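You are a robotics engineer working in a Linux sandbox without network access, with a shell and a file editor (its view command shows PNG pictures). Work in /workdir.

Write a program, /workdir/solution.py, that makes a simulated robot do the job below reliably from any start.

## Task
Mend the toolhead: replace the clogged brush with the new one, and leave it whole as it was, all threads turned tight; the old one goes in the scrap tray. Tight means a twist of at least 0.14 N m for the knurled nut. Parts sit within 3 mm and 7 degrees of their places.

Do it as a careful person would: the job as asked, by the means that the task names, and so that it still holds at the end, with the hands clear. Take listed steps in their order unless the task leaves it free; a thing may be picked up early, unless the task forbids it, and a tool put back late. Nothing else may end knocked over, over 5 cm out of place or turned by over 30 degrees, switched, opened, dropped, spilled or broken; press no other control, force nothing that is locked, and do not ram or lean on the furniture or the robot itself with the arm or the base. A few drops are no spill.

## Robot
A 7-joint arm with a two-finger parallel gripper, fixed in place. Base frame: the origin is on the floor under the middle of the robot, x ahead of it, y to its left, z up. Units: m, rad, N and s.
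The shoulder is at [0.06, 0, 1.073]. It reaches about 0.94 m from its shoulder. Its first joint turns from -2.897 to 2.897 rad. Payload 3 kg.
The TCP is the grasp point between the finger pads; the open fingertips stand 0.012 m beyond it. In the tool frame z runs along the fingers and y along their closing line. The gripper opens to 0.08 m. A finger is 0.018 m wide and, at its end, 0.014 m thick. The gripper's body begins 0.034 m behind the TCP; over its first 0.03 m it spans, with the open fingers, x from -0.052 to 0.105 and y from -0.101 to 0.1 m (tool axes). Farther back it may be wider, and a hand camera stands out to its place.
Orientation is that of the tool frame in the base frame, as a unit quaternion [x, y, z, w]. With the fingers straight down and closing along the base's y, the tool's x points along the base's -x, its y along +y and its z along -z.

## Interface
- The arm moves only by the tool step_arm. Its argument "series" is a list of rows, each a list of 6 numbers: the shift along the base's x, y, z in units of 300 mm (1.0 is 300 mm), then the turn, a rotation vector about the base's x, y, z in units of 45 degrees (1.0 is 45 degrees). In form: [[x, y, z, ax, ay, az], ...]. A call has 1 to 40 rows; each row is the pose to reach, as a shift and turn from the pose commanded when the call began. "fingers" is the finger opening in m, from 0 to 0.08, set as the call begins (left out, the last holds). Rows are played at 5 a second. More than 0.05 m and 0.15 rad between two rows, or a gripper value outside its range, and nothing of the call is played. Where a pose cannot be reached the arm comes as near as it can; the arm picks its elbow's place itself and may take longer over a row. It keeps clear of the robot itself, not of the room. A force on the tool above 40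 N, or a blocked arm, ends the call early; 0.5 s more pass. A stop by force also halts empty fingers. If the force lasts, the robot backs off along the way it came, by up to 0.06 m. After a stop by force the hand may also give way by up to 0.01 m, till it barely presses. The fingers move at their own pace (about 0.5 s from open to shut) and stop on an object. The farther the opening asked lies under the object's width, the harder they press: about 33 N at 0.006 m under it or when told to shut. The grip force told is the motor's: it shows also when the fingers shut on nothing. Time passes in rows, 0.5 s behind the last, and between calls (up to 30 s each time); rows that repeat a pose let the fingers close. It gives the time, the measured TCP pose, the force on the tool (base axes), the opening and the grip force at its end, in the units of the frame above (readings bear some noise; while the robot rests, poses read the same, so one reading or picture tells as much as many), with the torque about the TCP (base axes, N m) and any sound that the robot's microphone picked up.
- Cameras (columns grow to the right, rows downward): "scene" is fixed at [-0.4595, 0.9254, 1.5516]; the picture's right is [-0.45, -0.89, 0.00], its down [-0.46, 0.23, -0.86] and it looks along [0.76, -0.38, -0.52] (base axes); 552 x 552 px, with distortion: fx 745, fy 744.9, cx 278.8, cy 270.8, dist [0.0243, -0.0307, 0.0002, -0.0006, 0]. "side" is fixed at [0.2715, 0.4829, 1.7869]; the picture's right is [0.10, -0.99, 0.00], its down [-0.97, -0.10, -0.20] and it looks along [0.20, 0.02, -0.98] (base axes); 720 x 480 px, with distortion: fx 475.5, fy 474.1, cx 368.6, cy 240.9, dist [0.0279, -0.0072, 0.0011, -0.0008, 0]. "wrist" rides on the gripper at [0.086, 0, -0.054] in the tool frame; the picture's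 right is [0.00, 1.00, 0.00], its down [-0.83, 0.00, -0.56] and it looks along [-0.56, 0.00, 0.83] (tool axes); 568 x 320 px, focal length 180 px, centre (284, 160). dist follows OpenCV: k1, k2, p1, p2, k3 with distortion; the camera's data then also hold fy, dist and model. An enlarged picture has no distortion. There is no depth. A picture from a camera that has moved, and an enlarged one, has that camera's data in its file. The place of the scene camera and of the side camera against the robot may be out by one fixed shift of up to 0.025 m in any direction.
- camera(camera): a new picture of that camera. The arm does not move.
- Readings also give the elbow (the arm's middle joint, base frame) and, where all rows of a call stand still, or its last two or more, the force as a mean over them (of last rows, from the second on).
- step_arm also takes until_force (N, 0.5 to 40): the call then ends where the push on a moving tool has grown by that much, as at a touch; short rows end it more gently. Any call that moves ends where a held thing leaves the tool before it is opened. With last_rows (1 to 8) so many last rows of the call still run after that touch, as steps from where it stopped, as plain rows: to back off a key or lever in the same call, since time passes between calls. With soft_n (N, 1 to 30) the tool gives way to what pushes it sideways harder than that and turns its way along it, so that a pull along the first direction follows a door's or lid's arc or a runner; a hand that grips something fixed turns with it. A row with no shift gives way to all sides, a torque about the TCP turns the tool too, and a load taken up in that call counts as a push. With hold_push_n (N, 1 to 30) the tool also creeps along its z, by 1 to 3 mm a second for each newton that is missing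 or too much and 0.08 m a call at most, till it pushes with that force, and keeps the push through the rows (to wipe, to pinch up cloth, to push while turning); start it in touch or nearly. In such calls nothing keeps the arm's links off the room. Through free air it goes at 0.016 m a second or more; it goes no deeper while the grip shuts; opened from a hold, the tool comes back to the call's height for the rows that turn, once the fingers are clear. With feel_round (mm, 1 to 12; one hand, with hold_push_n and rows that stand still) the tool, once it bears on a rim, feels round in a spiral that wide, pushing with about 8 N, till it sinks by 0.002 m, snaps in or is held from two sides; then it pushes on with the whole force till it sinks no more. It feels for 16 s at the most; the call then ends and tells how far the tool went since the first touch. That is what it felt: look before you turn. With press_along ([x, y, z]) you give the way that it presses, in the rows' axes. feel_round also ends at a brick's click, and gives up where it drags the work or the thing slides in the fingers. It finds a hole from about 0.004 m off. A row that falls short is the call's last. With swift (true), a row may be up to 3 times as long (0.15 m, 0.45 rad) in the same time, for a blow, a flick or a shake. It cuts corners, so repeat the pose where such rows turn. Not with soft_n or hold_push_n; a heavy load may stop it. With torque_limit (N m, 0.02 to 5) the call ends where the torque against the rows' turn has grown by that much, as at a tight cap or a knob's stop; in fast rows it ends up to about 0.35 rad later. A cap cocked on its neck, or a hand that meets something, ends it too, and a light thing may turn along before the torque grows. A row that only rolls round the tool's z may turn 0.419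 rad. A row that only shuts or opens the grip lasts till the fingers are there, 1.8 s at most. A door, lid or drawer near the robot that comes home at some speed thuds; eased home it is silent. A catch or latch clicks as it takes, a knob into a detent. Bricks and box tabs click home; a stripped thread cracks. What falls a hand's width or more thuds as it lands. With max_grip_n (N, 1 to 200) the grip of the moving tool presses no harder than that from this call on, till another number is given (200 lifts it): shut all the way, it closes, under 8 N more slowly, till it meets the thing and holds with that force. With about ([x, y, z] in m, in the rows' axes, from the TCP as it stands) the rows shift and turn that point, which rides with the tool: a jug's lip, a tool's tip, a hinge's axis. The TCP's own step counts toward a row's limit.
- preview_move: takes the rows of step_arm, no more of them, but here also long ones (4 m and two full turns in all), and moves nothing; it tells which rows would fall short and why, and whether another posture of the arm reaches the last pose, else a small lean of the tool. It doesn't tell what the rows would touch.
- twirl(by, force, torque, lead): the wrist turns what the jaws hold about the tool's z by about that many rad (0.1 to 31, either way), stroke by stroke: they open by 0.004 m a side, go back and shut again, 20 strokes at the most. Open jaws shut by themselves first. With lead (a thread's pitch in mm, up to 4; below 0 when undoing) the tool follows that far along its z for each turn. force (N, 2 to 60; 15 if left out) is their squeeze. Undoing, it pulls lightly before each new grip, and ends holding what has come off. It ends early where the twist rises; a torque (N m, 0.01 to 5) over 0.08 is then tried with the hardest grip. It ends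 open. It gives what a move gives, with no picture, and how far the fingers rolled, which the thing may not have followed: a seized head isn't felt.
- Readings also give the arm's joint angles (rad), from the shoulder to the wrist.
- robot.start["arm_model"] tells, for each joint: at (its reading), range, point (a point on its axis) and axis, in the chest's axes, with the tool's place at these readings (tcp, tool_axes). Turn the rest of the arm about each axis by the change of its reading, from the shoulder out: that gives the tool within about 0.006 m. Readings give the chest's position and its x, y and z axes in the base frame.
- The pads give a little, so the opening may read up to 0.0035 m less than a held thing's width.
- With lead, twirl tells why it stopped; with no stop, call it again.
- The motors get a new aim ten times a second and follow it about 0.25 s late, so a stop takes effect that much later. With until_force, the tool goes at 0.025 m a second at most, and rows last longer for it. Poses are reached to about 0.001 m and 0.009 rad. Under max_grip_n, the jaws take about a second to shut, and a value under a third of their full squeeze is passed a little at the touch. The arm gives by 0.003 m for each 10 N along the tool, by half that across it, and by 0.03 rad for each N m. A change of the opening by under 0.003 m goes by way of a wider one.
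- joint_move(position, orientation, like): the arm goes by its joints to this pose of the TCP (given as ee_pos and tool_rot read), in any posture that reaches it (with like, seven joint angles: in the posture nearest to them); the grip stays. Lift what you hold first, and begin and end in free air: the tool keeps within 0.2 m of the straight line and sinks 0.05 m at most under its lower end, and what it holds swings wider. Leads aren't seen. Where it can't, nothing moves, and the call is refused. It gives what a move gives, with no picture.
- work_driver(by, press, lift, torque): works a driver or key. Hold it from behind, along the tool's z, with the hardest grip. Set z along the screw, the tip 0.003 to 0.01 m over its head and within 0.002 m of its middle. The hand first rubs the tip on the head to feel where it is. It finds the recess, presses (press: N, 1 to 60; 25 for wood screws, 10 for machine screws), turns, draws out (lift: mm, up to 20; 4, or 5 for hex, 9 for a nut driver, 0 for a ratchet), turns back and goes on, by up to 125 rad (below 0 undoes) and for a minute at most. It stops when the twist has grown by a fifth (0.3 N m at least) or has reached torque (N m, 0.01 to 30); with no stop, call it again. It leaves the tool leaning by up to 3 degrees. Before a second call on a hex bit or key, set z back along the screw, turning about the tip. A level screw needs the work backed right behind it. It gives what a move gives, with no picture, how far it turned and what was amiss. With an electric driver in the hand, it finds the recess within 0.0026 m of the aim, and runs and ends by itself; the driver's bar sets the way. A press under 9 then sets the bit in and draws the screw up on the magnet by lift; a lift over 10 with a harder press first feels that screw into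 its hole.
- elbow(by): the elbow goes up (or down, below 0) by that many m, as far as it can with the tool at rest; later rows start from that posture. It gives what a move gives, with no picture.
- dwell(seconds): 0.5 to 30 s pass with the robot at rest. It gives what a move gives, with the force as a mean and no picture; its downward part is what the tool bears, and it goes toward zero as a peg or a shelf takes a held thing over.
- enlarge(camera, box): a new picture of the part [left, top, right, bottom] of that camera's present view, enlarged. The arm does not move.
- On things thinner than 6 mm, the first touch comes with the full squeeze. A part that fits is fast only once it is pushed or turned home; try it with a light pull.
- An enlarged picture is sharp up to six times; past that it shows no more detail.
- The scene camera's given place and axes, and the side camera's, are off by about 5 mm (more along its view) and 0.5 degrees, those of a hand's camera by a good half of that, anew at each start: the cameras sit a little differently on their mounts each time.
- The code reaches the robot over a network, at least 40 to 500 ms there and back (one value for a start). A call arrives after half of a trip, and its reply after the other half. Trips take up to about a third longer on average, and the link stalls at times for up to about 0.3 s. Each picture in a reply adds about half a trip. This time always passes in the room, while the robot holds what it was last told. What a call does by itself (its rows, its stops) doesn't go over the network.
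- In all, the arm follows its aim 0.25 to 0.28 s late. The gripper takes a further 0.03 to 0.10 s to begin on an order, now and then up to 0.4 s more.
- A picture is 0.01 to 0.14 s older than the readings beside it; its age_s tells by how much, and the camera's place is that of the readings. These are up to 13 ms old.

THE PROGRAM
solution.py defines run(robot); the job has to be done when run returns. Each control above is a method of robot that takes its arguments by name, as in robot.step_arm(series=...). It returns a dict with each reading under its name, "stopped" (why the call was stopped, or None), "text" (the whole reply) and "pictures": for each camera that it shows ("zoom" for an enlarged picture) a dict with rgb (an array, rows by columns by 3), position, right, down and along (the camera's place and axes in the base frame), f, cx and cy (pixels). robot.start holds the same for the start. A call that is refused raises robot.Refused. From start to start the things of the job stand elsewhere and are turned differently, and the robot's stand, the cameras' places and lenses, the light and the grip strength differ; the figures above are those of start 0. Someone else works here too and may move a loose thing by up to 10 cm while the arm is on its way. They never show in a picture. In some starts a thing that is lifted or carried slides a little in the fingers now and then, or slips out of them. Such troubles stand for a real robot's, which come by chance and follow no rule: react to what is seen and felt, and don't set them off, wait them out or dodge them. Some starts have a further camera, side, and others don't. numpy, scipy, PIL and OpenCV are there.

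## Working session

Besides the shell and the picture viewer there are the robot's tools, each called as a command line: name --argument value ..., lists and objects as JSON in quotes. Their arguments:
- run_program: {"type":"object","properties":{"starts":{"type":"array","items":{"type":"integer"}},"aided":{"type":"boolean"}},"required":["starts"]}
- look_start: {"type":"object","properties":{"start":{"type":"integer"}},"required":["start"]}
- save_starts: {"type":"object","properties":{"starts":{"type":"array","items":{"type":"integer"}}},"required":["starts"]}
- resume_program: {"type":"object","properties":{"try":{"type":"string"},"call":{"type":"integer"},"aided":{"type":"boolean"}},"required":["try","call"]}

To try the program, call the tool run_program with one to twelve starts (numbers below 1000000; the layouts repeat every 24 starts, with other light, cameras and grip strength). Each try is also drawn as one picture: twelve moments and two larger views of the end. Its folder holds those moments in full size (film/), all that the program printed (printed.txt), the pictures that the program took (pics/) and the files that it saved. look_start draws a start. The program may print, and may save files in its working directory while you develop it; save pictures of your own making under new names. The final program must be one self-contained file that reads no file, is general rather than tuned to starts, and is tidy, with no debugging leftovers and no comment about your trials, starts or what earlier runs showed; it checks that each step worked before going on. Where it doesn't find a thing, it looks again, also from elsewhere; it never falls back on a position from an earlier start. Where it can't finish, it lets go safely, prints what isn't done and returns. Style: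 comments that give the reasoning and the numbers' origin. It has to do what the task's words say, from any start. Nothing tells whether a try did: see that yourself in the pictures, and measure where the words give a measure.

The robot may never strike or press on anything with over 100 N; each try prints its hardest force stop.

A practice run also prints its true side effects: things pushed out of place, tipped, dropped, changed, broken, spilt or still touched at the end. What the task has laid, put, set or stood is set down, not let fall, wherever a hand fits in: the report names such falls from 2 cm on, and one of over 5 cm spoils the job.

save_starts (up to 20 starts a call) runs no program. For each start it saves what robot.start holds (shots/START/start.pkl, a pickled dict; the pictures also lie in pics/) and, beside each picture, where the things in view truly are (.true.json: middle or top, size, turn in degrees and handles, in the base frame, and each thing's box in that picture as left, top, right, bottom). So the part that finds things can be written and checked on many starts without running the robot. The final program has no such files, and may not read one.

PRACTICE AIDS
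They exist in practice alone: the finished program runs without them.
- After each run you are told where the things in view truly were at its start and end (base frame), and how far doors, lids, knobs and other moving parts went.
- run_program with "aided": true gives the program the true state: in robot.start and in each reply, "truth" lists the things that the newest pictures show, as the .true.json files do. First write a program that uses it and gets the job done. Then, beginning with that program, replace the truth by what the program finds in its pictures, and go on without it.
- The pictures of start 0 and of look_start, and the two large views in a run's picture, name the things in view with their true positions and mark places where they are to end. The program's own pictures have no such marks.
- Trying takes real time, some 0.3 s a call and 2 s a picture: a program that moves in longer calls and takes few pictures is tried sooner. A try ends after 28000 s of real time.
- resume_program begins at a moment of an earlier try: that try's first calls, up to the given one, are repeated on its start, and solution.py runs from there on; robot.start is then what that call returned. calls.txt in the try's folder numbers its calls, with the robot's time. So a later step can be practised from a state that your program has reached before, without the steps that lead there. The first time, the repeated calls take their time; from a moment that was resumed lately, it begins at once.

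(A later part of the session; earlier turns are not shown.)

```bash
cd /workdir; cat runs/020_start2/log.txt | cut -c1-260
```

```text
== survey call 0 t 0 real 0
== measure_toolhead call 7 t 10 real 24
  error [ 0.3  1.4  1.2 -0.1 -0.7  6.6] {'dock': (array([0.439 , 0.5089, 0.7406]), 'err [ 1.  -0.1  0.6] tilt 0'), 'tray': (array([0.5579, 0.3842, 0.7405]), 'err [-1.1  2.2  0.5] tilt 0'), 'block': (array([0.3731, 0.7045, 0.7406]), 'err [1.1 0.5 0.6] tilt 0'),
== cap_off call 33 t 61 real 72
  #35 at [0.439  0.5089 0.8856] yaw 198 (rel 145) tilt 0 slack 0.168
  #36 measure cap sup 0.74 d=[-0.1  0.   0. ] err [ 0.9 -0.   0.1] tilt 0
  #44 hold cap w 0.0437 F 25.2 [-0.0002  0.      0.0913]
   #45 step_arm p=[0.4395, 0.5093, 0.8857] w=0.0437/25.3 F=[-1.0, 0.7, -0.8]  {'heard': 'pop'}
   #46 step_arm p=[0.4391, 0.5094, 0.8859] w=0.0437/24.8 F=[-1.2, 0.9, -2.2] stopped in row 1: TOUCH {'heard': 'snap'}
  #59 glance moved=False {'nut': 'err [ 274.  -171.1 -120.6] tilt 0'}
  #59 at [0.1652 0.68   0.8319] yaw 206 (rel 125) tilt -0 slack 0.114
  #60 held cap sup 0.60 dfoot=[-0.7 -0.3 -0.7] swing 0.006 side 0.003 err [0.3 0.2 0.8] tilt 0
   #66 step_arm p=[0.164, 0.6796, 0.8778] w=0.0437/25.0 F=[-0.4, -0.2, -2.3] stopped in row 2: TOUCH 
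   #67 step_arm p=[0.1641, 0.6797, 0.8778] w=0.0437/24.9 F=[-0.2, 1.1, -1.4] stopped in row 1: TOUCH 
  #68 held cap sup 0.66 dfoot=[-0.1  0.   0. ] swing -0.001 side 0.002 err [0.3 0.4 0.2] tilt 0
   #69 step_arm p=[0.1652, 0.6845, 0.8689] w=0.0437/24.8 F=[-0.6, -0.6, -0.2] stopped in row 5: the force on the tool passed its limit at 40 N (the readings are from after the stop) 
Traceback (most recent call last):
  File "solution.py", line 1320, in run
    try: _run(SPY)
         ~~~~^^^^^
  File "solution.py", line 1234, in run
    step()
    ~~~~^^
  File "solution.py", line 1312, in g
    print('== %s call %d t %.0f real %.0f' % (name, SPY.n, SPY.t, time.time() - T0)); return f(s, *a, **k)
                                                                                             ~^^^^^^^^^^^^
  File "solution.py", line 1098, in cap_off
    self.park(0.07)
    ~~~~~~~~~^^^^^^
  File "solution.py", line 1071, in park
    if self.lower(foot, self.table.z) > 8 * MM:
       ~~~~~~~~~~^^^^^^^^^^^^^^^^^^^^
  File "solution.py", line 1284, in g
    r = f(s, *a, **k); after(s, r, *a, **k); return r
  File "solution.py", line 1056, in lower
    arm.settle(over)
    ~~~~~~~~~~^^^^^^
  File "solution.py", line 688, in settle
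    self.move(goal, pace=0.015)
    ~~~~~~~~~^^^^^^^^^^^^^^^^^^
  File "solution.py", line 683, in move
    self.play([self.way_to(here + (there - here) * (1 - np.cos(np.pi * k / n)) / 2) for k in range(1, n + 1)])
    ~~~~~~~~~^^^^^^^^^^^^^^^^^^^^^^^^^^^^^^^^^^^^^^^^^^^^^^^^^^^^^^^^^^^^^^^^^^^^^^^^^^^^^^^^^^^^^^^^^^^^^^^^^
  File "solution.py", line 667, in play
    raise Trouble(stopped)
<run_path>.Trouble: stopped in row 5: the force on the tool passed its limit at 40 N (the readings are from after the stop); the commanded pose is now the measured one
truth {'new brush': ([0.406, 0.696, 0.806], 0), 'knurled nut': ([0.164, 0.684, 0.826], 0), 'storage cap': ([0.164, 0.684, 0.841], 0), 'clogged brush': ([0.164, 0.685, 0.824], 0), 'scrap tray': ([0.559, 0.382, 0.755], 0), 'toolhead body': ([0.164, 0.684, 0.775]
real 218.8180136680603
```

```bash
cd /workdir && cat build.sh && wc -l src/*.py && cat src/vision.py
```

```text
cd /workdir; cat src/vision.py src/shapes.py src/arm.py src/job.py > solution.py
[ "$1" = dev ] && cat src/hooks.py >> solution.py
python -c "import ast;ast.parse(open('solution.py').read())"; wc -l solution.py
  152 src/arm.py
   99 src/hooks.py
  493 src/job.py
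  231 src/shapes.py
  358 src/vision.py
 1333 total
import copy

import cv2
import numpy as np
from scipy import ndimage
from scipy.spatial.transform import Rotation as Rot

MM = 0.001
UP = np.array([0.0, 0.0, 1.0])


def heading(yaw):
    return np.array([np.cos(yaw), np.sin(yaw), 0.0])


def turn(axis, angle):
    """Rotation matrix about the x, y or z axis."""
    return Rot.from_euler(axis, angle).as_matrix()


def wrap(angle):
    return (angle + np.pi) % (2 * np.pi) - np.pi


# ---------------------------------------------------------------------------------------------
# Shapes. A shape is a list of pieces along its own z; sizes are given in mm.
# ---------------------------------------------------------------------------------------------

SQUARE = np.column_stack([np.interp(np.arange(65) / 16, range(5), c) for c in ([1, -1, -1, 1, 1], [1, 1, -1, -1, 1])])
ROUND = np.array([heading(a)[:2] for a in np.linspace(0, 2 * np.pi, 41)])
ALONG = np.linspace(0, 1, 11)[:, None]


class Piece:
    """A box (a, b: half sides) or a cone (a, b: radii at z0 and z1), its axis at (x, y).

    'solid' pieces hide what lies behind them; 'lines' names the edges that show in pictures:
    b(ottom), t(op) and s(ides).
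    """

    def __init__(self, kind, a, b, z0, z1, x=0.0, y=0.0, bore=0.0, solid=True, lines="bts"):
        self.kind, self.solid, self.lines = kind, solid, lines
        self.a, self.b, self.z0, self.z1, self.bore = a * MM, b * MM, z0 * MM, z1 * MM, bore * MM
        self.centre = np.array([x * MM, y * MM, 0.0])

    def rim(self, z, radius):
        """A closed chain of points round the piece at height z."""
        flat = SQUARE * [self.a, self.b] if self.kind == "box" else ROUND * radius
        return np.c_[flat, np.full(len(flat), z)] + self.centre

    def edges(self, eye):
        """Short segments (starts, ends) along the edges, as seen from eye in the shape's frame."""
        foot, top = self.rim(self.z0, self.a), self.rim(self.z1, self.b)
        chains = [chain for key, chain in (("b", foot), ("t", top)) if key in self.lines]
        if "s" in self.lines and self.kind == "box":
            chains += [foot[k] + ALONG * (top[k] - foot[k]) for k in range(0, 64, 16)]
        elif "s" in self.lines:
            # The outline of a cone runs where the line of sight grazes it.
            e = eye - self.centre
            r_eye = self.a + (self.b - self.a) * (e[2] - self.z0) / (self.z1 - self.z0)
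            graze = np.arccos(np.clip(r_eye / max(np.hypot(e[0], e[1]), 1e-6), -1, 1))
            for side in (graze, -graze):
                d = heading(np.arctan2(e[1], e[0]) + side)
                low, high = self.a * d + self.z0 * UP, self.b * d + self.z1 * UP
                chains.append(self.centre + low + ALONG * (high - low))
        chains = chains or [np.zeros((1, 3))]
        return np.vstack([c[:-1] for c in chains]), np.vstack([c[1:] for c in chains])

    def hides(self, points, eye):
        """Which points lie behind this piece. It is shrunk a little, so as not to hide its own edges."""
        skin = 0.25 * MM
        p = points - self.centre
        d = eye - points
        d = np.where(np.abs(d) < 1e-9, 1e-9, d)
        ends = (np.array([self.z0 + skin, self.z1 - skin])[:, None] - p[:, 2]) / d[:, 2]
        enter, leave = np.maximum(ends.min(0), 0), np.minimum(ends.max(0), 1)
        if self.kind == "box":
            for k, half in enumerate((self.a - skin, self.b - skin)):
                ends = (np.array([-half, half])[:, None] - p[:, k]) / d[:, k]
                enter, leave = np.maximum(enter, ends.min(0)), np.minimum(leave, ends.max(0))
            return enter < leave
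        nearest = np.minimum(np.maximum(-(p * d)[:, :2].sum(1) / (d * d)[:, :2].sum(1), enter), leave)
        off_axis = [np.linalg.norm((p + d * t[:, None])[:, :2], axis=1) for t in (nearest, enter, leave)]
        radius = self.a + (self.b - self.a) * (p[:, 2] + d[:, 2] * nearest - self.z0) / (self.z1 - self.z0)
        return (enter < leave) & (off_axis[0] < radius - skin) & (np.maximum(*off_axis[1:]) > self.bore + skin)


def box(half_x, half_y, z0, z1, **more):
    return Piece("box", half_x, half_y, z0, z1, **more)


def cone(r0, r1, z0, z1, **more):
    return Piece("cone", r0, r1, z0, z1, **more)


def rod(r, z0, z1, **more):
    return Piece("cone", r, r, z0, z1, **more)


def circle(r, z, **more):
    return Piece("cone", r, r, z - 1, z, solid=False, lines="t", **more)


def raised(shape, height):
    """The shape, that many mm up its axis."""
    pieces = [copy.copy(piece) for piece in shape]
    for piece in pieces:
        piece.z0, piece.z1 = piece.z0 + height * MM, piece.z1 + height * MM
    return pieces


def rims(shape, pose):
    """Points round the foot and the top of each piece of a shape: one array a piece."""
    return [pose.out(np.vstack([piece.rim(piece.z0, piece.a), piece.rim(piece.z1, piece.b)])) for piece in shape]


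class Pose:
    """A frame: its origin p and its axes R (columns)."""

    def __init__(self, p, R=np.eye(3)):
        self.p, self.R = np.array(p, float), np.array(R, float)

    def __mul__(self, other):
        return Pose(self.p + self.R @ other.p, self.R @ other.R)

    def inverse(self):
        return Pose(-self.R.T @ self.p, self.R.T)

    def out(self, points):
        return np.asarray(points) @ self.R.T + self.p

    def into(self, points):
        return (np.asarray(points) - self.p) @ self.R

    def moved(self, shift):
        return Pose(self.p + shift, self.R)

    def varied(self, change):
        """Shifted by change[:3] and turned by the rotation vector change[3:], in its own axes."""
        return self * Pose(change[:3], cv2.Rodrigues(np.array(change[3:6], float))[0])

    @property
    def axis(self):
        return self.R[:, 2]

    @property
    def yaw(self):
        return np.arctan2(self.R[1, 0], self.R[0, 0])


def standing(x, y, z, yaw=0.0):
    return Pose([x, y, z], turn("z", yaw))


def hidden(points, eye, bodies):
    """Which points the bodies, a list of (shape, pose), hide from the eye."""
    out = np.zeros(len(points), bool)
    for shape, pose in bodies:
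        p, e = pose.into(points), pose.into(eye)
        for piece in shape:
            if piece.solid:
                out |= piece.hides(p, e)
    return out


# ---------------------------------------------------------------------------------------------
# Pictures of the wrist camera
# ---------------------------------------------------------------------------------------------

# The camera's nominal place on the tool (columns: right, down, along), from the robot's data.
MOUNT = Pose([0.086, 0.0, -0.054], np.array([[0, 1, 0], [-0.8269, 0, -0.5623], [-0.5623, 0, 0.8269]]).T)


def fingers_shape(opening):
    """The fingers and the palm in the tool frame, a little oversize, to blank them out of pictures."""
    half = opening / MM / 2
    shape = [box(24, 104, -70, -33)]
    for side in (-1, 1):
        shape.append(box(10.5, 8.5, -12, 13, y=side * (half + 7.5)))
        shape.append(box(12, 14, -40, -8, y=side * (half + 15)))
    return shape


class View:
    """One picture with its camera. 'error' is the mount's error (shift, rotation vector)."""

    def __init__(self, picture, opening, error):
        axes = np.array([picture["right"], picture["down"], picture["along"]], float).T
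        self.given = Pose(picture["position"], Rot.from_matrix(axes).as_matrix())
        self.tool = self.given * Pose(MOUNT.p, Rot.from_matrix(MOUNT.R).as_matrix()).inverse()
        self.camera = self.given.varied(error)
        self.hand = (fingers_shape(opening), self.tool)
        self.f = picture["f"]
        self.centre = np.array([picture["cx"], picture["cy"]]) - 0.5   # OpenCV counts from pixel middles
        self.rgb = picture["rgb"].astype(np.float32)
        self.size = np.array(self.rgb.shape[1::-1])
        # Edges are judged against the picture's own brightness, which differs with the light.
        self.image = cv2.GaussianBlur(self.rgb, (0, 0), 0.7) / max(np.median(self.rgb.max(2)), 40)
        self.fields = {}

    def project(self, points, camera=None):
        q = (camera or self.camera).into(points)
        return q[..., :2] / np.maximum(q[..., 2:], 0.01) * self.f + self.centre

    def scale(self, point):
        """Pixels per m at that point."""
        return self.f / max(self.camera.into(point)[2], 0.02)

    def inside(self, uv, margin=2):
        return ((uv > margin) & (uv < self.size - 1 - margin)).all(-1)

    def sample(self, image, uv):
        uv = uv.astype(np.float32)
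        return cv2.remap(image, uv[..., 0], uv[..., 1], cv2.INTER_LINEAR, borderMode=cv2.BORDER_REPLICATE)

    def uncovered(self, bodies):
        """A picture that is 0 where the hand or these bodies are, and 1 elsewhere."""
        mask = np.ones(self.rgb.shape[:2], np.float32)
        for shape, pose in [self.hand, *bodies]:
            for points in rims(shape, pose):
                corners = np.clip(self.project(points), -3000, 3000).round().astype(np.int32)
                cv2.fillConvexPoly(mask, cv2.convexHull(corners), 0)
        return mask

    def field(self, blur):
        """The edges, smeared by blur pixels. The doubled angle keeps their direction and drops their sign."""
        blur = 1.3 ** np.round(np.log(max(blur, 0.6)) / np.log(1.3))
        if blur not in self.fields:
            gx = cv2.Sobel(self.image, cv2.CV_32F, 1, 0) / 8
            gy = cv2.Sobel(self.image, cv2.CV_32F, 0, 1) / 8
            xx, xy, yy = (gx * gx).sum(2), (gx * gy).sum(2), (gy * gy).sum(2)
            field = np.dstack([xx - yy, 2 * xy]) / (xx + yy + EDGE ** 2)[..., None]
            self.fields[blur] = cv2.GaussianBlur(field, (0, 0), blur) * np.float32(blur)
        return self.fields[blur]

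    def meet(self, uv, z):
        """Where the rays through these pixels meet the level z."""
        rays = np.c_[(np.atleast_2d(uv) - self.centre) / self.f, np.ones(len(np.atleast_2d(uv)))] @ self.camera.R.T
        return self.camera.p + rays * ((z - self.camera.p[2]) / rays[:, 2])[:, None]


def segments(shape, pose, eye):
    """Starts and ends of all edge segments of a shape, in the base frame."""
    local = pose.into(eye)
    parts = [piece.edges(local) for piece in shape]
    return pose.out(np.vstack([p[0] for p in parts])), pose.out(np.vstack([p[1] for p in parts]))


def outline(view, shape, pose, others=()):
    """The edges that should show: (indices, points, pixels, normals in the picture, lengths in pixels)."""
    eye = view.camera.p
    starts, ends = segments(shape, pose, eye)
    points = (starts + ends) / 2
    uv = view.project(points)
    along = view.project(ends) - view.project(starts)
    length = np.linalg.norm(along, axis=1)
    seen = view.inside(uv) & (length > 0.05) & ~hidden(points, eye, [(shape, pose), view.hand, *others])
    k = np.flatnonzero(seen)
    return k, points[k], uv[k], along[k, ::-1] * [1, -1] / length[k, None], length[k]


# A step of this share of the picture's brightness per pixel counts as half an edge; grain is about 0.01.
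EDGE = 0.035


def scan(view, shape, poses, shifts, grain, others=()):
    """Tries each pose with each shift, and gives the score of all: how well the outline lies on edges.

    grain is the spacing of the trials (m); the edges are smeared that wide, so none falls between two.
    """
    field = view.field(0.6 * grain * view.scale(poses[0].p))
    scores = np.zeros((len(poses), len(shifts)))
    for i, pose in enumerate(poses):
        _, points, _, n, length = outline(view, shape, pose, others)
        if len(points) < 10:
            continue
        uv = view.project(points[None] + shifts[:, None])
        match = (view.sample(field, uv) * np.c_[n[:, 0] ** 2 - n[:, 1] ** 2, 2 * n[:, 0] * n[:, 1]]).sum(2)
        scores[i] = (match * view.inside(uv)) @ length / length.sum()
    return scores


def nearest_edges(view, uv, normals, reach):
    """For each outline point the offset (pixels) of the best edge within reach, and its strength (0 to 1)."""
    steps = np.arange(-np.ceil(reach) - 1, np.ceil(reach) + 1.1, 0.5)
    tangents = normals[:, ::-1] * [1, -1]
    line = uv[:, None] + steps[None, :, None] * normals[:, None]
    profile = sum(view.sample(view.image, line + s * tangents[:, None]) for s in (-1.2, 0, 1.2)) / 3
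    slope = np.linalg.norm(profile[:, 2:] - profile[:, :-2], axis=2)
    at, mid, before, after = steps[2:-2], slope[:, 1:-1], slope[:, :-2], slope[:, 2:]
    strength = mid ** 2 / (mid ** 2 + EDGE ** 2) * (mid >= before) * (mid > after)
    best = (strength * mid ** 0.25 * np.exp(-(at / reach) ** 2)).argmax(1)
    k = np.arange(len(uv)), best
    vertex = 0.5 * (before[k] - after[k]) / np.minimum(before[k] - 2 * mid[k] + after[k], -1e-9)
    return at[best] + 0.5 * np.clip(vertex, -0.5, 0.5), strength[k]


def match(view, shape, pose, reach, others=()):
    """Pairs the outline with the picture's edges: (indices, edge pixels, normals, weights, support).

    support is the share of the outline that has an edge right under it.
    """
    k, _, uv, normals, length = outline(view, shape, pose, others)
    if len(k) == 0:
        return k, uv, normals, length, 0.0
    scale = view.scale(pose.p)
    offset, strength = nearest_edges(view, uv, normals, max(reach * scale, 1.5))
    close = np.abs(offset) < max(0.35 * MM * scale, 0.9)
    return k, uv + offset[:, None] * normals, normals, strength * length / 10, (strength * close) @ length / length.sum()


def solve(views, pairs, model, start, prior, spread):
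    """Robust least squares: the parameters that lay the outline on its paired edges.

    model(parameters) gives (shape, pose, mount error or None); spread is how far each may lie from prior.
    """
    def misses(parameters):
        shape, pose, error = model(parameters)
        out = []
        for view, (k, edges, normals, _, _) in zip(views, pairs):
            camera = view.camera if error is None else view.given.varied(error)
            starts, ends = segments(shape, pose, camera.p)
            out.append(((view.project((starts[k] + ends[k]) / 2, camera) - edges) * normals).sum(1))
        return np.concatenate(out)

    weights = np.concatenate([p[3] for p in pairs])
    x = np.array(start, float)
    slopes = None
    for _ in range(6):
        miss = misses(x)
        if len(miss) == 0:
            break
        if slopes is None:
            slopes = np.column_stack([(misses(x + 0.01 * s) - miss) / 0.01 for s in np.diag(spread)])
        width = max(1.5 * np.median(np.abs(miss)), 0.7)
        w = weights / (1 + (miss / width) ** 2) ** 2
        normal = slopes.T @ (slopes * w[:, None]) + np.eye(len(x))
        x -= spread * np.linalg.solve(normal, slopes.T @ (w * miss) + (x - prior) / spread)
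    return x


def refine(views, model, start, spread, others=(), reaches=(2 * MM, 1.2 * MM, 0.7 * MM, 0.5 * MM)):
    """Draws the model onto the edges, looking less far each round. Gives parameters and support."""
    x, spread = np.array(start, float), np.array(spread, float)
    for reach in reaches:
        shape, pose, error = model(x)
        if error is not None:
            for view in views:
                view.camera = view.given.varied(error)
        pairs = [match(view, shape, pose, reach, others) for view in views]
        x = solve(views, pairs, model, x, np.array(start, float), spread)
    return x, np.mean([p[4] for p in pairs])


def grid(half, step):
    """Level shifts out to half, as an array of vectors."""
    line = np.arange(-round(half / step), round(half / step) + 1) * step
    return np.array([[x, y, 0.0] for x in line for y in line])
```

```bash
cd /workdir && cat src/shapes.py && cat src/arm.py
```

```text
# ---------------------------------------------------------------------------------------------
# The things of the job. Sizes in mm, as measured on the parts; z = 0 is each one's foot.
# ---------------------------------------------------------------------------------------------

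# The dock's plate and pocket, and the toolhead's black cube where it leaves the pocket.
DOCK = [box(55, 36.1, 0, 3, lines="t"), box(32, 32.1, 3, 25, lines="t"), box(22.5, 22.5, 25, 54, lines="b"),
        rod(19, 54, 62, lines=""), rod(11.7, 62, 78, lines="")]
CAP = [rod(22, 0, 106.2, solid=False), cone(22, 19, 106.2, 109, solid=False, lines=""), circle(19.6, 0)]
NUT = [rod(16.2, 0, 43.2, bore=6.5), circle(6.0, 43.6)]
# The rubber buffer with the brass sleeve on it.
RINGS = [rod(10.5, 0, 12, bore=5.2), rod(10.5, 12, 23.4, bore=5.2, lines="ts"),
         circle(5.2, 0.5), circle(5.2, 12), circle(5.2, 23.3)]
BRUSH = [cone(1.7, 3.3, 0, 48, lines="bs"), rod(9.4, 48, 58), rod(4.1, 58, 73, lines="s"),
         cone(4.1, 3.5, 73, 88, lines="s"), cone(3.5, 2.8, 88, 110, lines="s"),
         rod(3.0, 110, 117, lines="s"), cone(3.0, 1.0, 117, 123.5, lines="ts")]
BLOCK = [box(65, 25, 0, 52)]
TRAY = [box(90, 55, 0, 30, lines="t")]

SHAPES = {"dock": DOCK, "cap": CAP, "nut": NUT, "rings": RINGS, "old brush": BRUSH, "new brush": BRUSH,
          "block": BLOCK, "tray": TRAY}
# Height of each part's foot over the table in the whole toolhead.
SEAT = {"old brush": 30 * MM, "new brush": 30 * MM, "rings": 88 * MM, "nut": 72 * MM, "cap": 54 * MM}
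RINGS_ON_BRUSH = 58 * MM     # the top of a brush's collar
BLOCK_HOLE = 35 * MM         # each of the block's two holes, from its middle
BLOCK_SEAT = 4 * MM          # the foot of a brush that stands in the block


# A fit counts if this share of the outline lies on edges; true fits give 0.6 to 1.
SURE = 0.45


def top_of(shape):
    return max(piece.z1 for piece in shape)


def ramp(value, none, full):
    return np.clip((value - none) / (full - none), 0, 1)


def colour(rgb, name):
    """How much each pixel has this colour (0 to 1). Ratios of channels hardly change with the light.

    Green against red is about 0.23 on the table, 0 on metal, -0.1 on wood and -0.48 on the tray;
    green against blue is about 0 on the table, 0.15 on wood and under -0.2 on the nut.
    """
    r, g, b = np.moveaxis(rgb + 4, -1, 0)
    green, yellow = (g - r) / (g + r), (g - b) / (g + b)
    if name == "table":
        return ramp(green, 0.05, 0.11) * ramp(yellow, -0.2, -0.14)
    if name == "metal":
        return ramp(np.abs(green), 0.09, 0.05) * ramp(yellow, 0.09, 0.05)
    if name == "wood":
        return ramp(green, -0.35, -0.27) * ramp(yellow - green, 0.04, 0.12) * ramp(yellow, 0.02, 0.07)
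    if name == "red":
        return ramp(green, -0.15, -0.3)
    if name == "blue":
        return ramp(yellow, -0.1, -0.2)
    return ramp(green, 0.2, 0.13) * ramp(green, -0.2, -0.1)      # the clear cap pales the table behind it


def spread_over(xs, ys, zs):
    return np.array([[x, y, z] for x in xs for y in ys for z in zs], float) * MM


# For the things that are searched for: their colour, and points of them that show it.
LOOKS = {"dock": ("metal", spread_over((-48, -38, 38, 48), (-28, 0, 28), (3,))),
         "tray": ("red", spread_over((-75, -25, 25, 75), (-40, 0, 40), (28,))),
         "block": ("wood", spread_over((-55, -18, 0, 18, 55), (-17, 17), (52,))),
         "nut": ("blue", spread_over((-8, 8), (-8, 8), (15, 28, 40))),
         "cap": ("pale", spread_over((-9, 9), (-9, 9), (15, 55, 95)))}
OBLONG = ("dock", "tray", "block")


def search(views, name, spots, grain=4 * MM):
    """Looks for a thing standing at any of the spots. Gives the best pose and its score (about 1 if clear)."""
    shape, (tint, marks) = SHAPES[name], LOOKS[name]
    yaws = np.radians(np.arange(0, 180, 7.5)) if name in OBLONG else [0.0]
    masks = [view.uncovered([]) for view in views]
    paints = [colour(view.rgb, tint) * mask for view, mask in zip(views, masks)]

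    def painted(points):
        """The share of the points (last axis but one) that show the colour, and the share that is in view."""
        uvs = [view.project(points) for view in views]
        seen, hits = (np.array([(view.sample(image, uv) * view.inside(uv)).mean(-1)
                                for view, image, uv in zip(views, images, uvs)]) for images in (masks, paints))
        return hits.sum(0) / np.maximum(seen.sum(0), 0.6), seen

    best = (0.0, None)
    # The outline depends on the line of sight, so it is made anew for each 6 cm tile.
    tiles = np.floor(spots[:, :2] / 0.06) @ [1, 1000]
    for tile in np.unique(tiles):
        near = spots[tiles == tile]
        for yaw in yaws:
            share, seen = painted(near[:, None] + marks @ turn("z", yaw).T)
            keep = share > 0.6
            if not keep.any():
                continue
            pose = standing(*near[keep].mean(0), yaw)
            edges = np.array([scan(view, shape, [pose], near[keep] - pose.p, grain)[0] for view in views])
            score = share[keep] * (edges * seen[:, keep]).sum(0) / np.maximum(seen[:, keep].sum(0), 0.6)
            if score.max() > best[0]:
                best = (score.max(), standing(*near[keep][score.argmax()], yaw))
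    return best[1], best[0]


def fit_standing(views, shape, pose, within, oblong=False, others=()):
    """The exact place of an upright thing that stands within that distance of pose. Gives pose and support."""
    grain = max(within / 8, 0.7 * MM)
    shifts = grid(within, grain)
    poses = [standing(*pose.p, pose.yaw + k * 0.03) for k in (range(-3, 4) if oblong else [0])]
    scores = sum(scan(view, shape, poses, shifts, grain, others) for view in views)
    i, j = np.unravel_index(scores.argmax(), scores.shape)

    def model(x):
        return shape, standing(*x), None

    x, support = refine(views, model, [*(pose.p + shifts[j]), poses[i].yaw],
                        [3 * MM, 3 * MM, 0.05 * MM, 0.05 if oblong else 1e-6], others)
    return standing(*x), support


def fit_held(view, shape, held):
    """How a part lies in the fingers, given how it last lay (tool frame). Gives that and the support.

    The pads fix it across their closing line; it can only slide along them and swing between them.
    """
    def placed(x):
        return Pose(x[:3], cv2.Rodrigues(np.array([x[4], x[3], 0.0]))[0]) * held

    steps = np.arange(-12, 12.1) * MM
    shifts = np.array([[x, 0, z] for x in steps for z in steps])
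    swings = np.arange(-0.4, 0.41, 0.025)
    scores = scan(view, shape, [view.tool * placed([0, 0, 0, s, 0]) for s in swings], shifts @ view.tool.R.T, MM)
    # Of two like fits the nearer one is likelier.
    scores *= 1 - 0.3 * np.abs(swings)[:, None] - 8 * np.linalg.norm(shifts, axis=1)
    i, j = np.unravel_index(scores.argmax(), scores.shape)
    x, support = refine([view], lambda x: (shape, view.tool * placed(x), None), [*shifts[j], swings[i], 0],
                        [1 * MM, 0.3 * MM, 1 * MM, 0.02, 0.005], reaches=(1.2 * MM, 0.8 * MM, 0.5 * MM))
    return placed(x), support


def calibrate(views, dock):
    """The dock's pose and the wrist camera's mount error, from views of the dock from all round.

    A mount error turns with the hand and the dock does not, so the two can be told apart.
    """
    shape = DOCK + raised([rod(22.5, 0, 109, lines="")], SEAT["cap"] / MM)
    pairs, good = [], []
    for view in views:
        pose, _ = fit_standing([view], shape, dock, 14 * MM, oblong=True)
        x, support = refine([view], lambda x: (shape, standing(*x), None), [*pose.p, pose.yaw], [5 * MM] * 3 + [0.05])
        if support > 0.5:
            pairs.append(match(view, shape, standing(*x), MM))
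            good.append(view)
    if len(good) < 4:
        return dock, np.zeros(6), 0.0

    def model(x):
        return shape, standing(*x[:4]), x[4:]

    # The camera sits about 3 mm and 0.3 degrees off its given place.
    start, spread = np.r_[dock.p, dock.yaw, np.zeros(6)], np.r_[[0.02] * 3, 0.1, [4 * MM] * 3, [0.007] * 3]
    x, support = refine(good, model, solve(good, pairs, model, start, start, spread), spread)
    return standing(*x[:4]), x[4:], support


class Table:
    """A map of the table from wide pictures: its height, where it is bare, and where something tall stands."""

    CELL = 5 * MM

    def __init__(self, views, shoulder):
        self.views, self.foot = views, shoulder[:2]
        line = np.arange(-1.2, 1.2, self.CELL)
        self.corner = self.foot - 1.2
        self.xy = np.dstack(np.meshgrid(line, line, indexing="ij")) + self.foot
        # Only at the table's true height do the pictures, laid flat, agree on where it shows.
        levels = np.arange(shoulder[2] - 0.5, shoulder[2] - 0.2, 0.01)
        self.z = max(levels, key=self.agreement)
        self.update([])

    def laid_flat(self, z, bodies=(), step=1):
        """For each picture and cell: whether the cell is in plain view, and whether it shows bare table."""
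        xy = self.xy[::step, ::step]
        points = np.dstack([xy, np.full(xy.shape[:2], z)])
        seen, bare = [], []
        for view in self.views:
            uv = view.project(points)
            clear = cv2.erode(view.uncovered(bodies), np.ones((5, 5)))
            seen.append(view.inside(uv) & (view.camera.into(points)[..., 2] > 0.05) & (view.sample(clear, uv) > 0.5))
            bare.append(seen[-1] & (view.sample(colour(view.rgb, "table"), uv) > 0.5))
        return np.array(seen), np.array(bare)

    def agreement(self, z):
        seen, bare = self.laid_flat(z, step=2)
        shared = (seen.sum(0) > 1) & bare.any(0)
        return (bare.sum(0) == seen.sum(0))[shared].sum() / (shared.sum() + 100)

    def update(self, bodies):
        """Redraws the map, given the things that are known."""
        def hull(cells):
            outline_ = cv2.convexHull(np.array(cells, np.int32)[:, ::-1])
            return cv2.fillConvexPoly(np.zeros(self.xy.shape[:2], np.uint8), outline_, 1) > 0

        in_frame, bare = self.laid_flat(self.z)
        seen = self.laid_flat(self.z, bodies)[0]
        # Closing bridges flecks of paint on the table; opening cuts off bluish print on other things.
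        bare = ndimage.binary_opening(ndimage.binary_closing(bare.any(0), iterations=1), iterations=3)
        labels, count = ndimage.label(bare)
        if count == 0:
            raise Trouble("the table is not in view")
        self.bare = labels == np.bincount(labels[bare]).argmax()
        cells = np.argwhere(self.bare)
        self.top = hull(cells)
        # Between the robot and the table is free air. All else that is not explained counts as tall.
        air = hull([*cells, (self.foot - self.corner) / self.CELL]) & ~self.top
        explained = self.bare | ndimage.binary_dilation(air, iterations=4) | (in_frame.any(0) & ~seen.any(0))
        tall = ndimage.binary_opening(~explained, iterations=3)
        distance = ndimage.distance_transform_edt
        self.to_tall = (distance(~tall) - distance(tall)) * self.CELL
        self.to_clutter = distance(self.bare) * self.CELL
        self.to_edge = distance(self.top) * self.CELL

    def at(self, layer, points):
        cells = np.clip(((np.asarray(points)[..., :2] - self.corner) / self.CELL).round(), 0, len(layer) - 1).astype(int)
        return layer[cells[..., 0], cells[..., 1]]

    def spots(self, where):
        return np.c_[self.xy[where], np.full(where.sum(), self.z)]


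# ---------------------------------------------------------------------------------------------
# The arm. A stance is [x, y, z, yaw, tilt]: the TCP, the way the wrist camera looks, and how far
# the hand leans that way (camera on top). The fingers' closing line always stays level.
# ---------------------------------------------------------------------------------------------

class Trouble(Exception):
    """A step did not come out as it should."""


class Slipped(Trouble):
    """The part has left the fingers."""


FINGERS_DOWN = np.diag([-1.0, 1.0, -1.0])


def stance(point, yaw, tilt):
    return np.r_[point, yaw, tilt]


def tool_at(s):
    return Pose(s[:3], turn("z", s[3]) @ turn("y", s[4]) @ FINGERS_DOWN)


def at_height(s, z):
    return np.r_[s[:2], z, s[3:]]


class Arm:
    # From the arm model: the wrist's centre lies 0.207 m behind the TCP and 0.088 m toward the shoulder,
    # and upper arm and forearm span 0.72 m. The last joint leaves this range of yaw about the arm's bearing.
    WRIST_BACK, WRIST_ASIDE, SPAN = 0.207, 0.088, 0.715
    YAWS = np.radians(np.arange(-95, 186, 10))

    def __init__(self, robot):
        self.robot = robot
        self.shoulder = np.add(robot.start["chest position"], robot.start["arm_model"]["point"][0])
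        self.error = np.zeros(6)      # of the wrist camera's mount
        self.carrying = False
        self.read(robot.start)

    def read(self, reply):
        self.reply = reply
        self.pose = Pose(reply["ee_pos"], Rot.from_quat(reply["tool_rot"]).as_matrix())
        self.opening = reply["grip_width"]
        closing, along = self.pose.R[:, 1], self.pose.R[:, 2]
        # The last joint tells which of the yaws, a full turn apart, the wrist is wound to.
        wound = self.bearing(self.pose.p) - reply["joint angles"][6]
        yaw = wound + wrap(np.arctan2(-closing[0], closing[1]) - wound)
        self.stance = stance(self.pose.p, yaw, np.arctan2(-along @ heading(yaw), -along[2]))
        return reply

    def bearing(self, point):
        return np.arctan2(point[1] - self.shoulder[1], point[0] - self.shoulder[0])

    def wrist(self, s):
        along = tool_at(s).axis
        out = s[:3] - self.WRIST_BACK * along - self.shoulder
        aside = out - along * (out @ along)
        return self.shoulder + out - self.WRIST_ASIDE * aside / np.linalg.norm(aside)

    def slack(self, s):
        """How much farther the arm could stretch at this stance."""
        return self.SPAN - np.linalg.norm(self.wrist(s) - self.shoulder)

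    def play(self, rows, **options):
        """Plays rows of (shift, rotation vector) in m and rad. Tells whether it ended at a touch."""
        series = (np.array(rows, float) / ([0.3] * 3 + [np.pi / 4] * 3)).tolist()
        reply = self.read(self.robot.step_arm(series=series, **options))
        stopped = reply["stopped"] or ""
        if self.carrying and ("left" in stopped or self.opening < 2 * MM):
            raise Slipped(stopped or "the fingers are empty")
        if any(key.startswith("out of reach") for key in reply):
            raise Trouble("a pose is out of reach")
        if stopped and not options.keys() & {"until_force", "torque_limit"}:
            raise Trouble(stopped)
        return bool(stopped)

    def way_to(self, s):
        """The row that leads from the measured pose to this stance."""
        return np.r_[s[:3] - self.pose.p, Rot.from_matrix(tool_at(s).R @ self.pose.R.T).as_rotvec()]

    def move(self, goal, pace=0.03):
        """Goes straight to a stance, easing in and out, at pace m a row or less."""
        start = self.stance
        # A row's turn is a rotation vector from the call's start, so one call turns 2.4 rad at most.
        legs = int(np.hypot(*(goal - start)[3:]) // 2.4) + 1
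        for leg in range(1, legs + 1):
            here, there = self.stance, start + (goal - start) * leg / legs
            need = max(np.linalg.norm((there - here)[:3]) / pace, np.hypot(*(there - here)[3:]) / 0.14)
            n = min(int(1.6 * need) + 1, 40)
            self.play([self.way_to(here + (there - here) * (1 - np.cos(np.pi * k / n)) / 2) for k in range(1, n + 1)])

    def settle(self, goal):
        """Goes to a stance and takes out the last millimetre. The joints stick, so full corrections overshoot."""
        if np.linalg.norm(goal[:3] - self.pose.p) > 4 * MM or np.abs(goal - self.stance)[3:].max() > 0.02:
            self.move(goal, pace=0.015)
        for _ in range(5):
            way = self.way_to(goal)
            if np.linalg.norm(way[:3]) < 0.5 * MM and np.linalg.norm(way[3:]) < 0.006:
                break
            self.play([0.7 * way])

    def slide(self, goal, force=3.0, stride=8 * MM):
        """Goes up or down the plumb line through goal, in strides that each steer back onto the line.

        Tells whether it met something on the way. A stop counts only if the next stride gets no farther.
        """
        met = None
        while abs(goal[2] - self.pose.p[2]) > 0.7 * MM:
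            rest = goal[2] - self.pose.p[2]
            way = 0.5 * self.way_to(goal)
            way[2] = rest / np.ceil(abs(rest) / stride)
            n = int(abs(way[2]) / 0.02) + 1
            if self.play([way * k / n for k in range(1, n + 1)], until_force=force):
                if met is not None and abs(self.pose.p[2] - met) < 1.2 * MM:
                    return True
                met = self.pose.p[2]
            elif abs(rest) <= stride:
                break
        return False

    def fingers(self, opening):
        self.carrying = False
        self.play([np.zeros(6)] * 2, fingers=opening)

    def load(self):
        """The upward force on the tool, as a mean over a second and a half."""
        reply = self.read(self.robot.dwell(seconds=1.5))
        return reply.get("mean force", reply["ft_force"])[2]

    def view(self, points=None):
        """A picture from the wrist camera: the whole frame, or enlarged to hold these points."""
        if points is None:
            return View(self.robot.camera(camera="wrist")["pictures"]["wrist"], self.opening, self.error)
        q = (self.pose * MOUNT).varied(self.error).into(points)
        size = np.array([568, 320])
        uv = np.clip(180 * q[:, :2] / np.maximum(q[:, 2:], 0.01) + size / 2, 0, size)
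        # Past six times an enlarged picture shows no more.
        half = size / 2 * np.clip(((np.ptp(uv, axis=0) + 16) / size).max(), 1 / 6, 1)
        middle = np.clip((uv.min(0) + uv.max(0)) / 2, half, size - half)
        frame = [int(round(v)) for v in (*(middle - half), *(middle + half))]
        return View(self.robot.enlarge(camera="wrist", box=frame)["pictures"]["zoom"], self.opening, self.error)


# Points on the hand (tool frame): the given envelope of its body, the open fingers, and the wrist behind.
HAND = np.vstack([spread_over(np.linspace(-52, 105, 10), np.linspace(-101, 101, 13), (-34,)),
                  spread_over((-52, 105), np.linspace(-101, 101, 13), (-55, -75)),
                  spread_over((-9, 9), (-45, -20, 20, 45), (12, -10)),
                  *[np.c_[0.06 * ROUND[::3], np.full(14, z)] for z in np.arange(-0.1, -0.27, -0.03)]])
```

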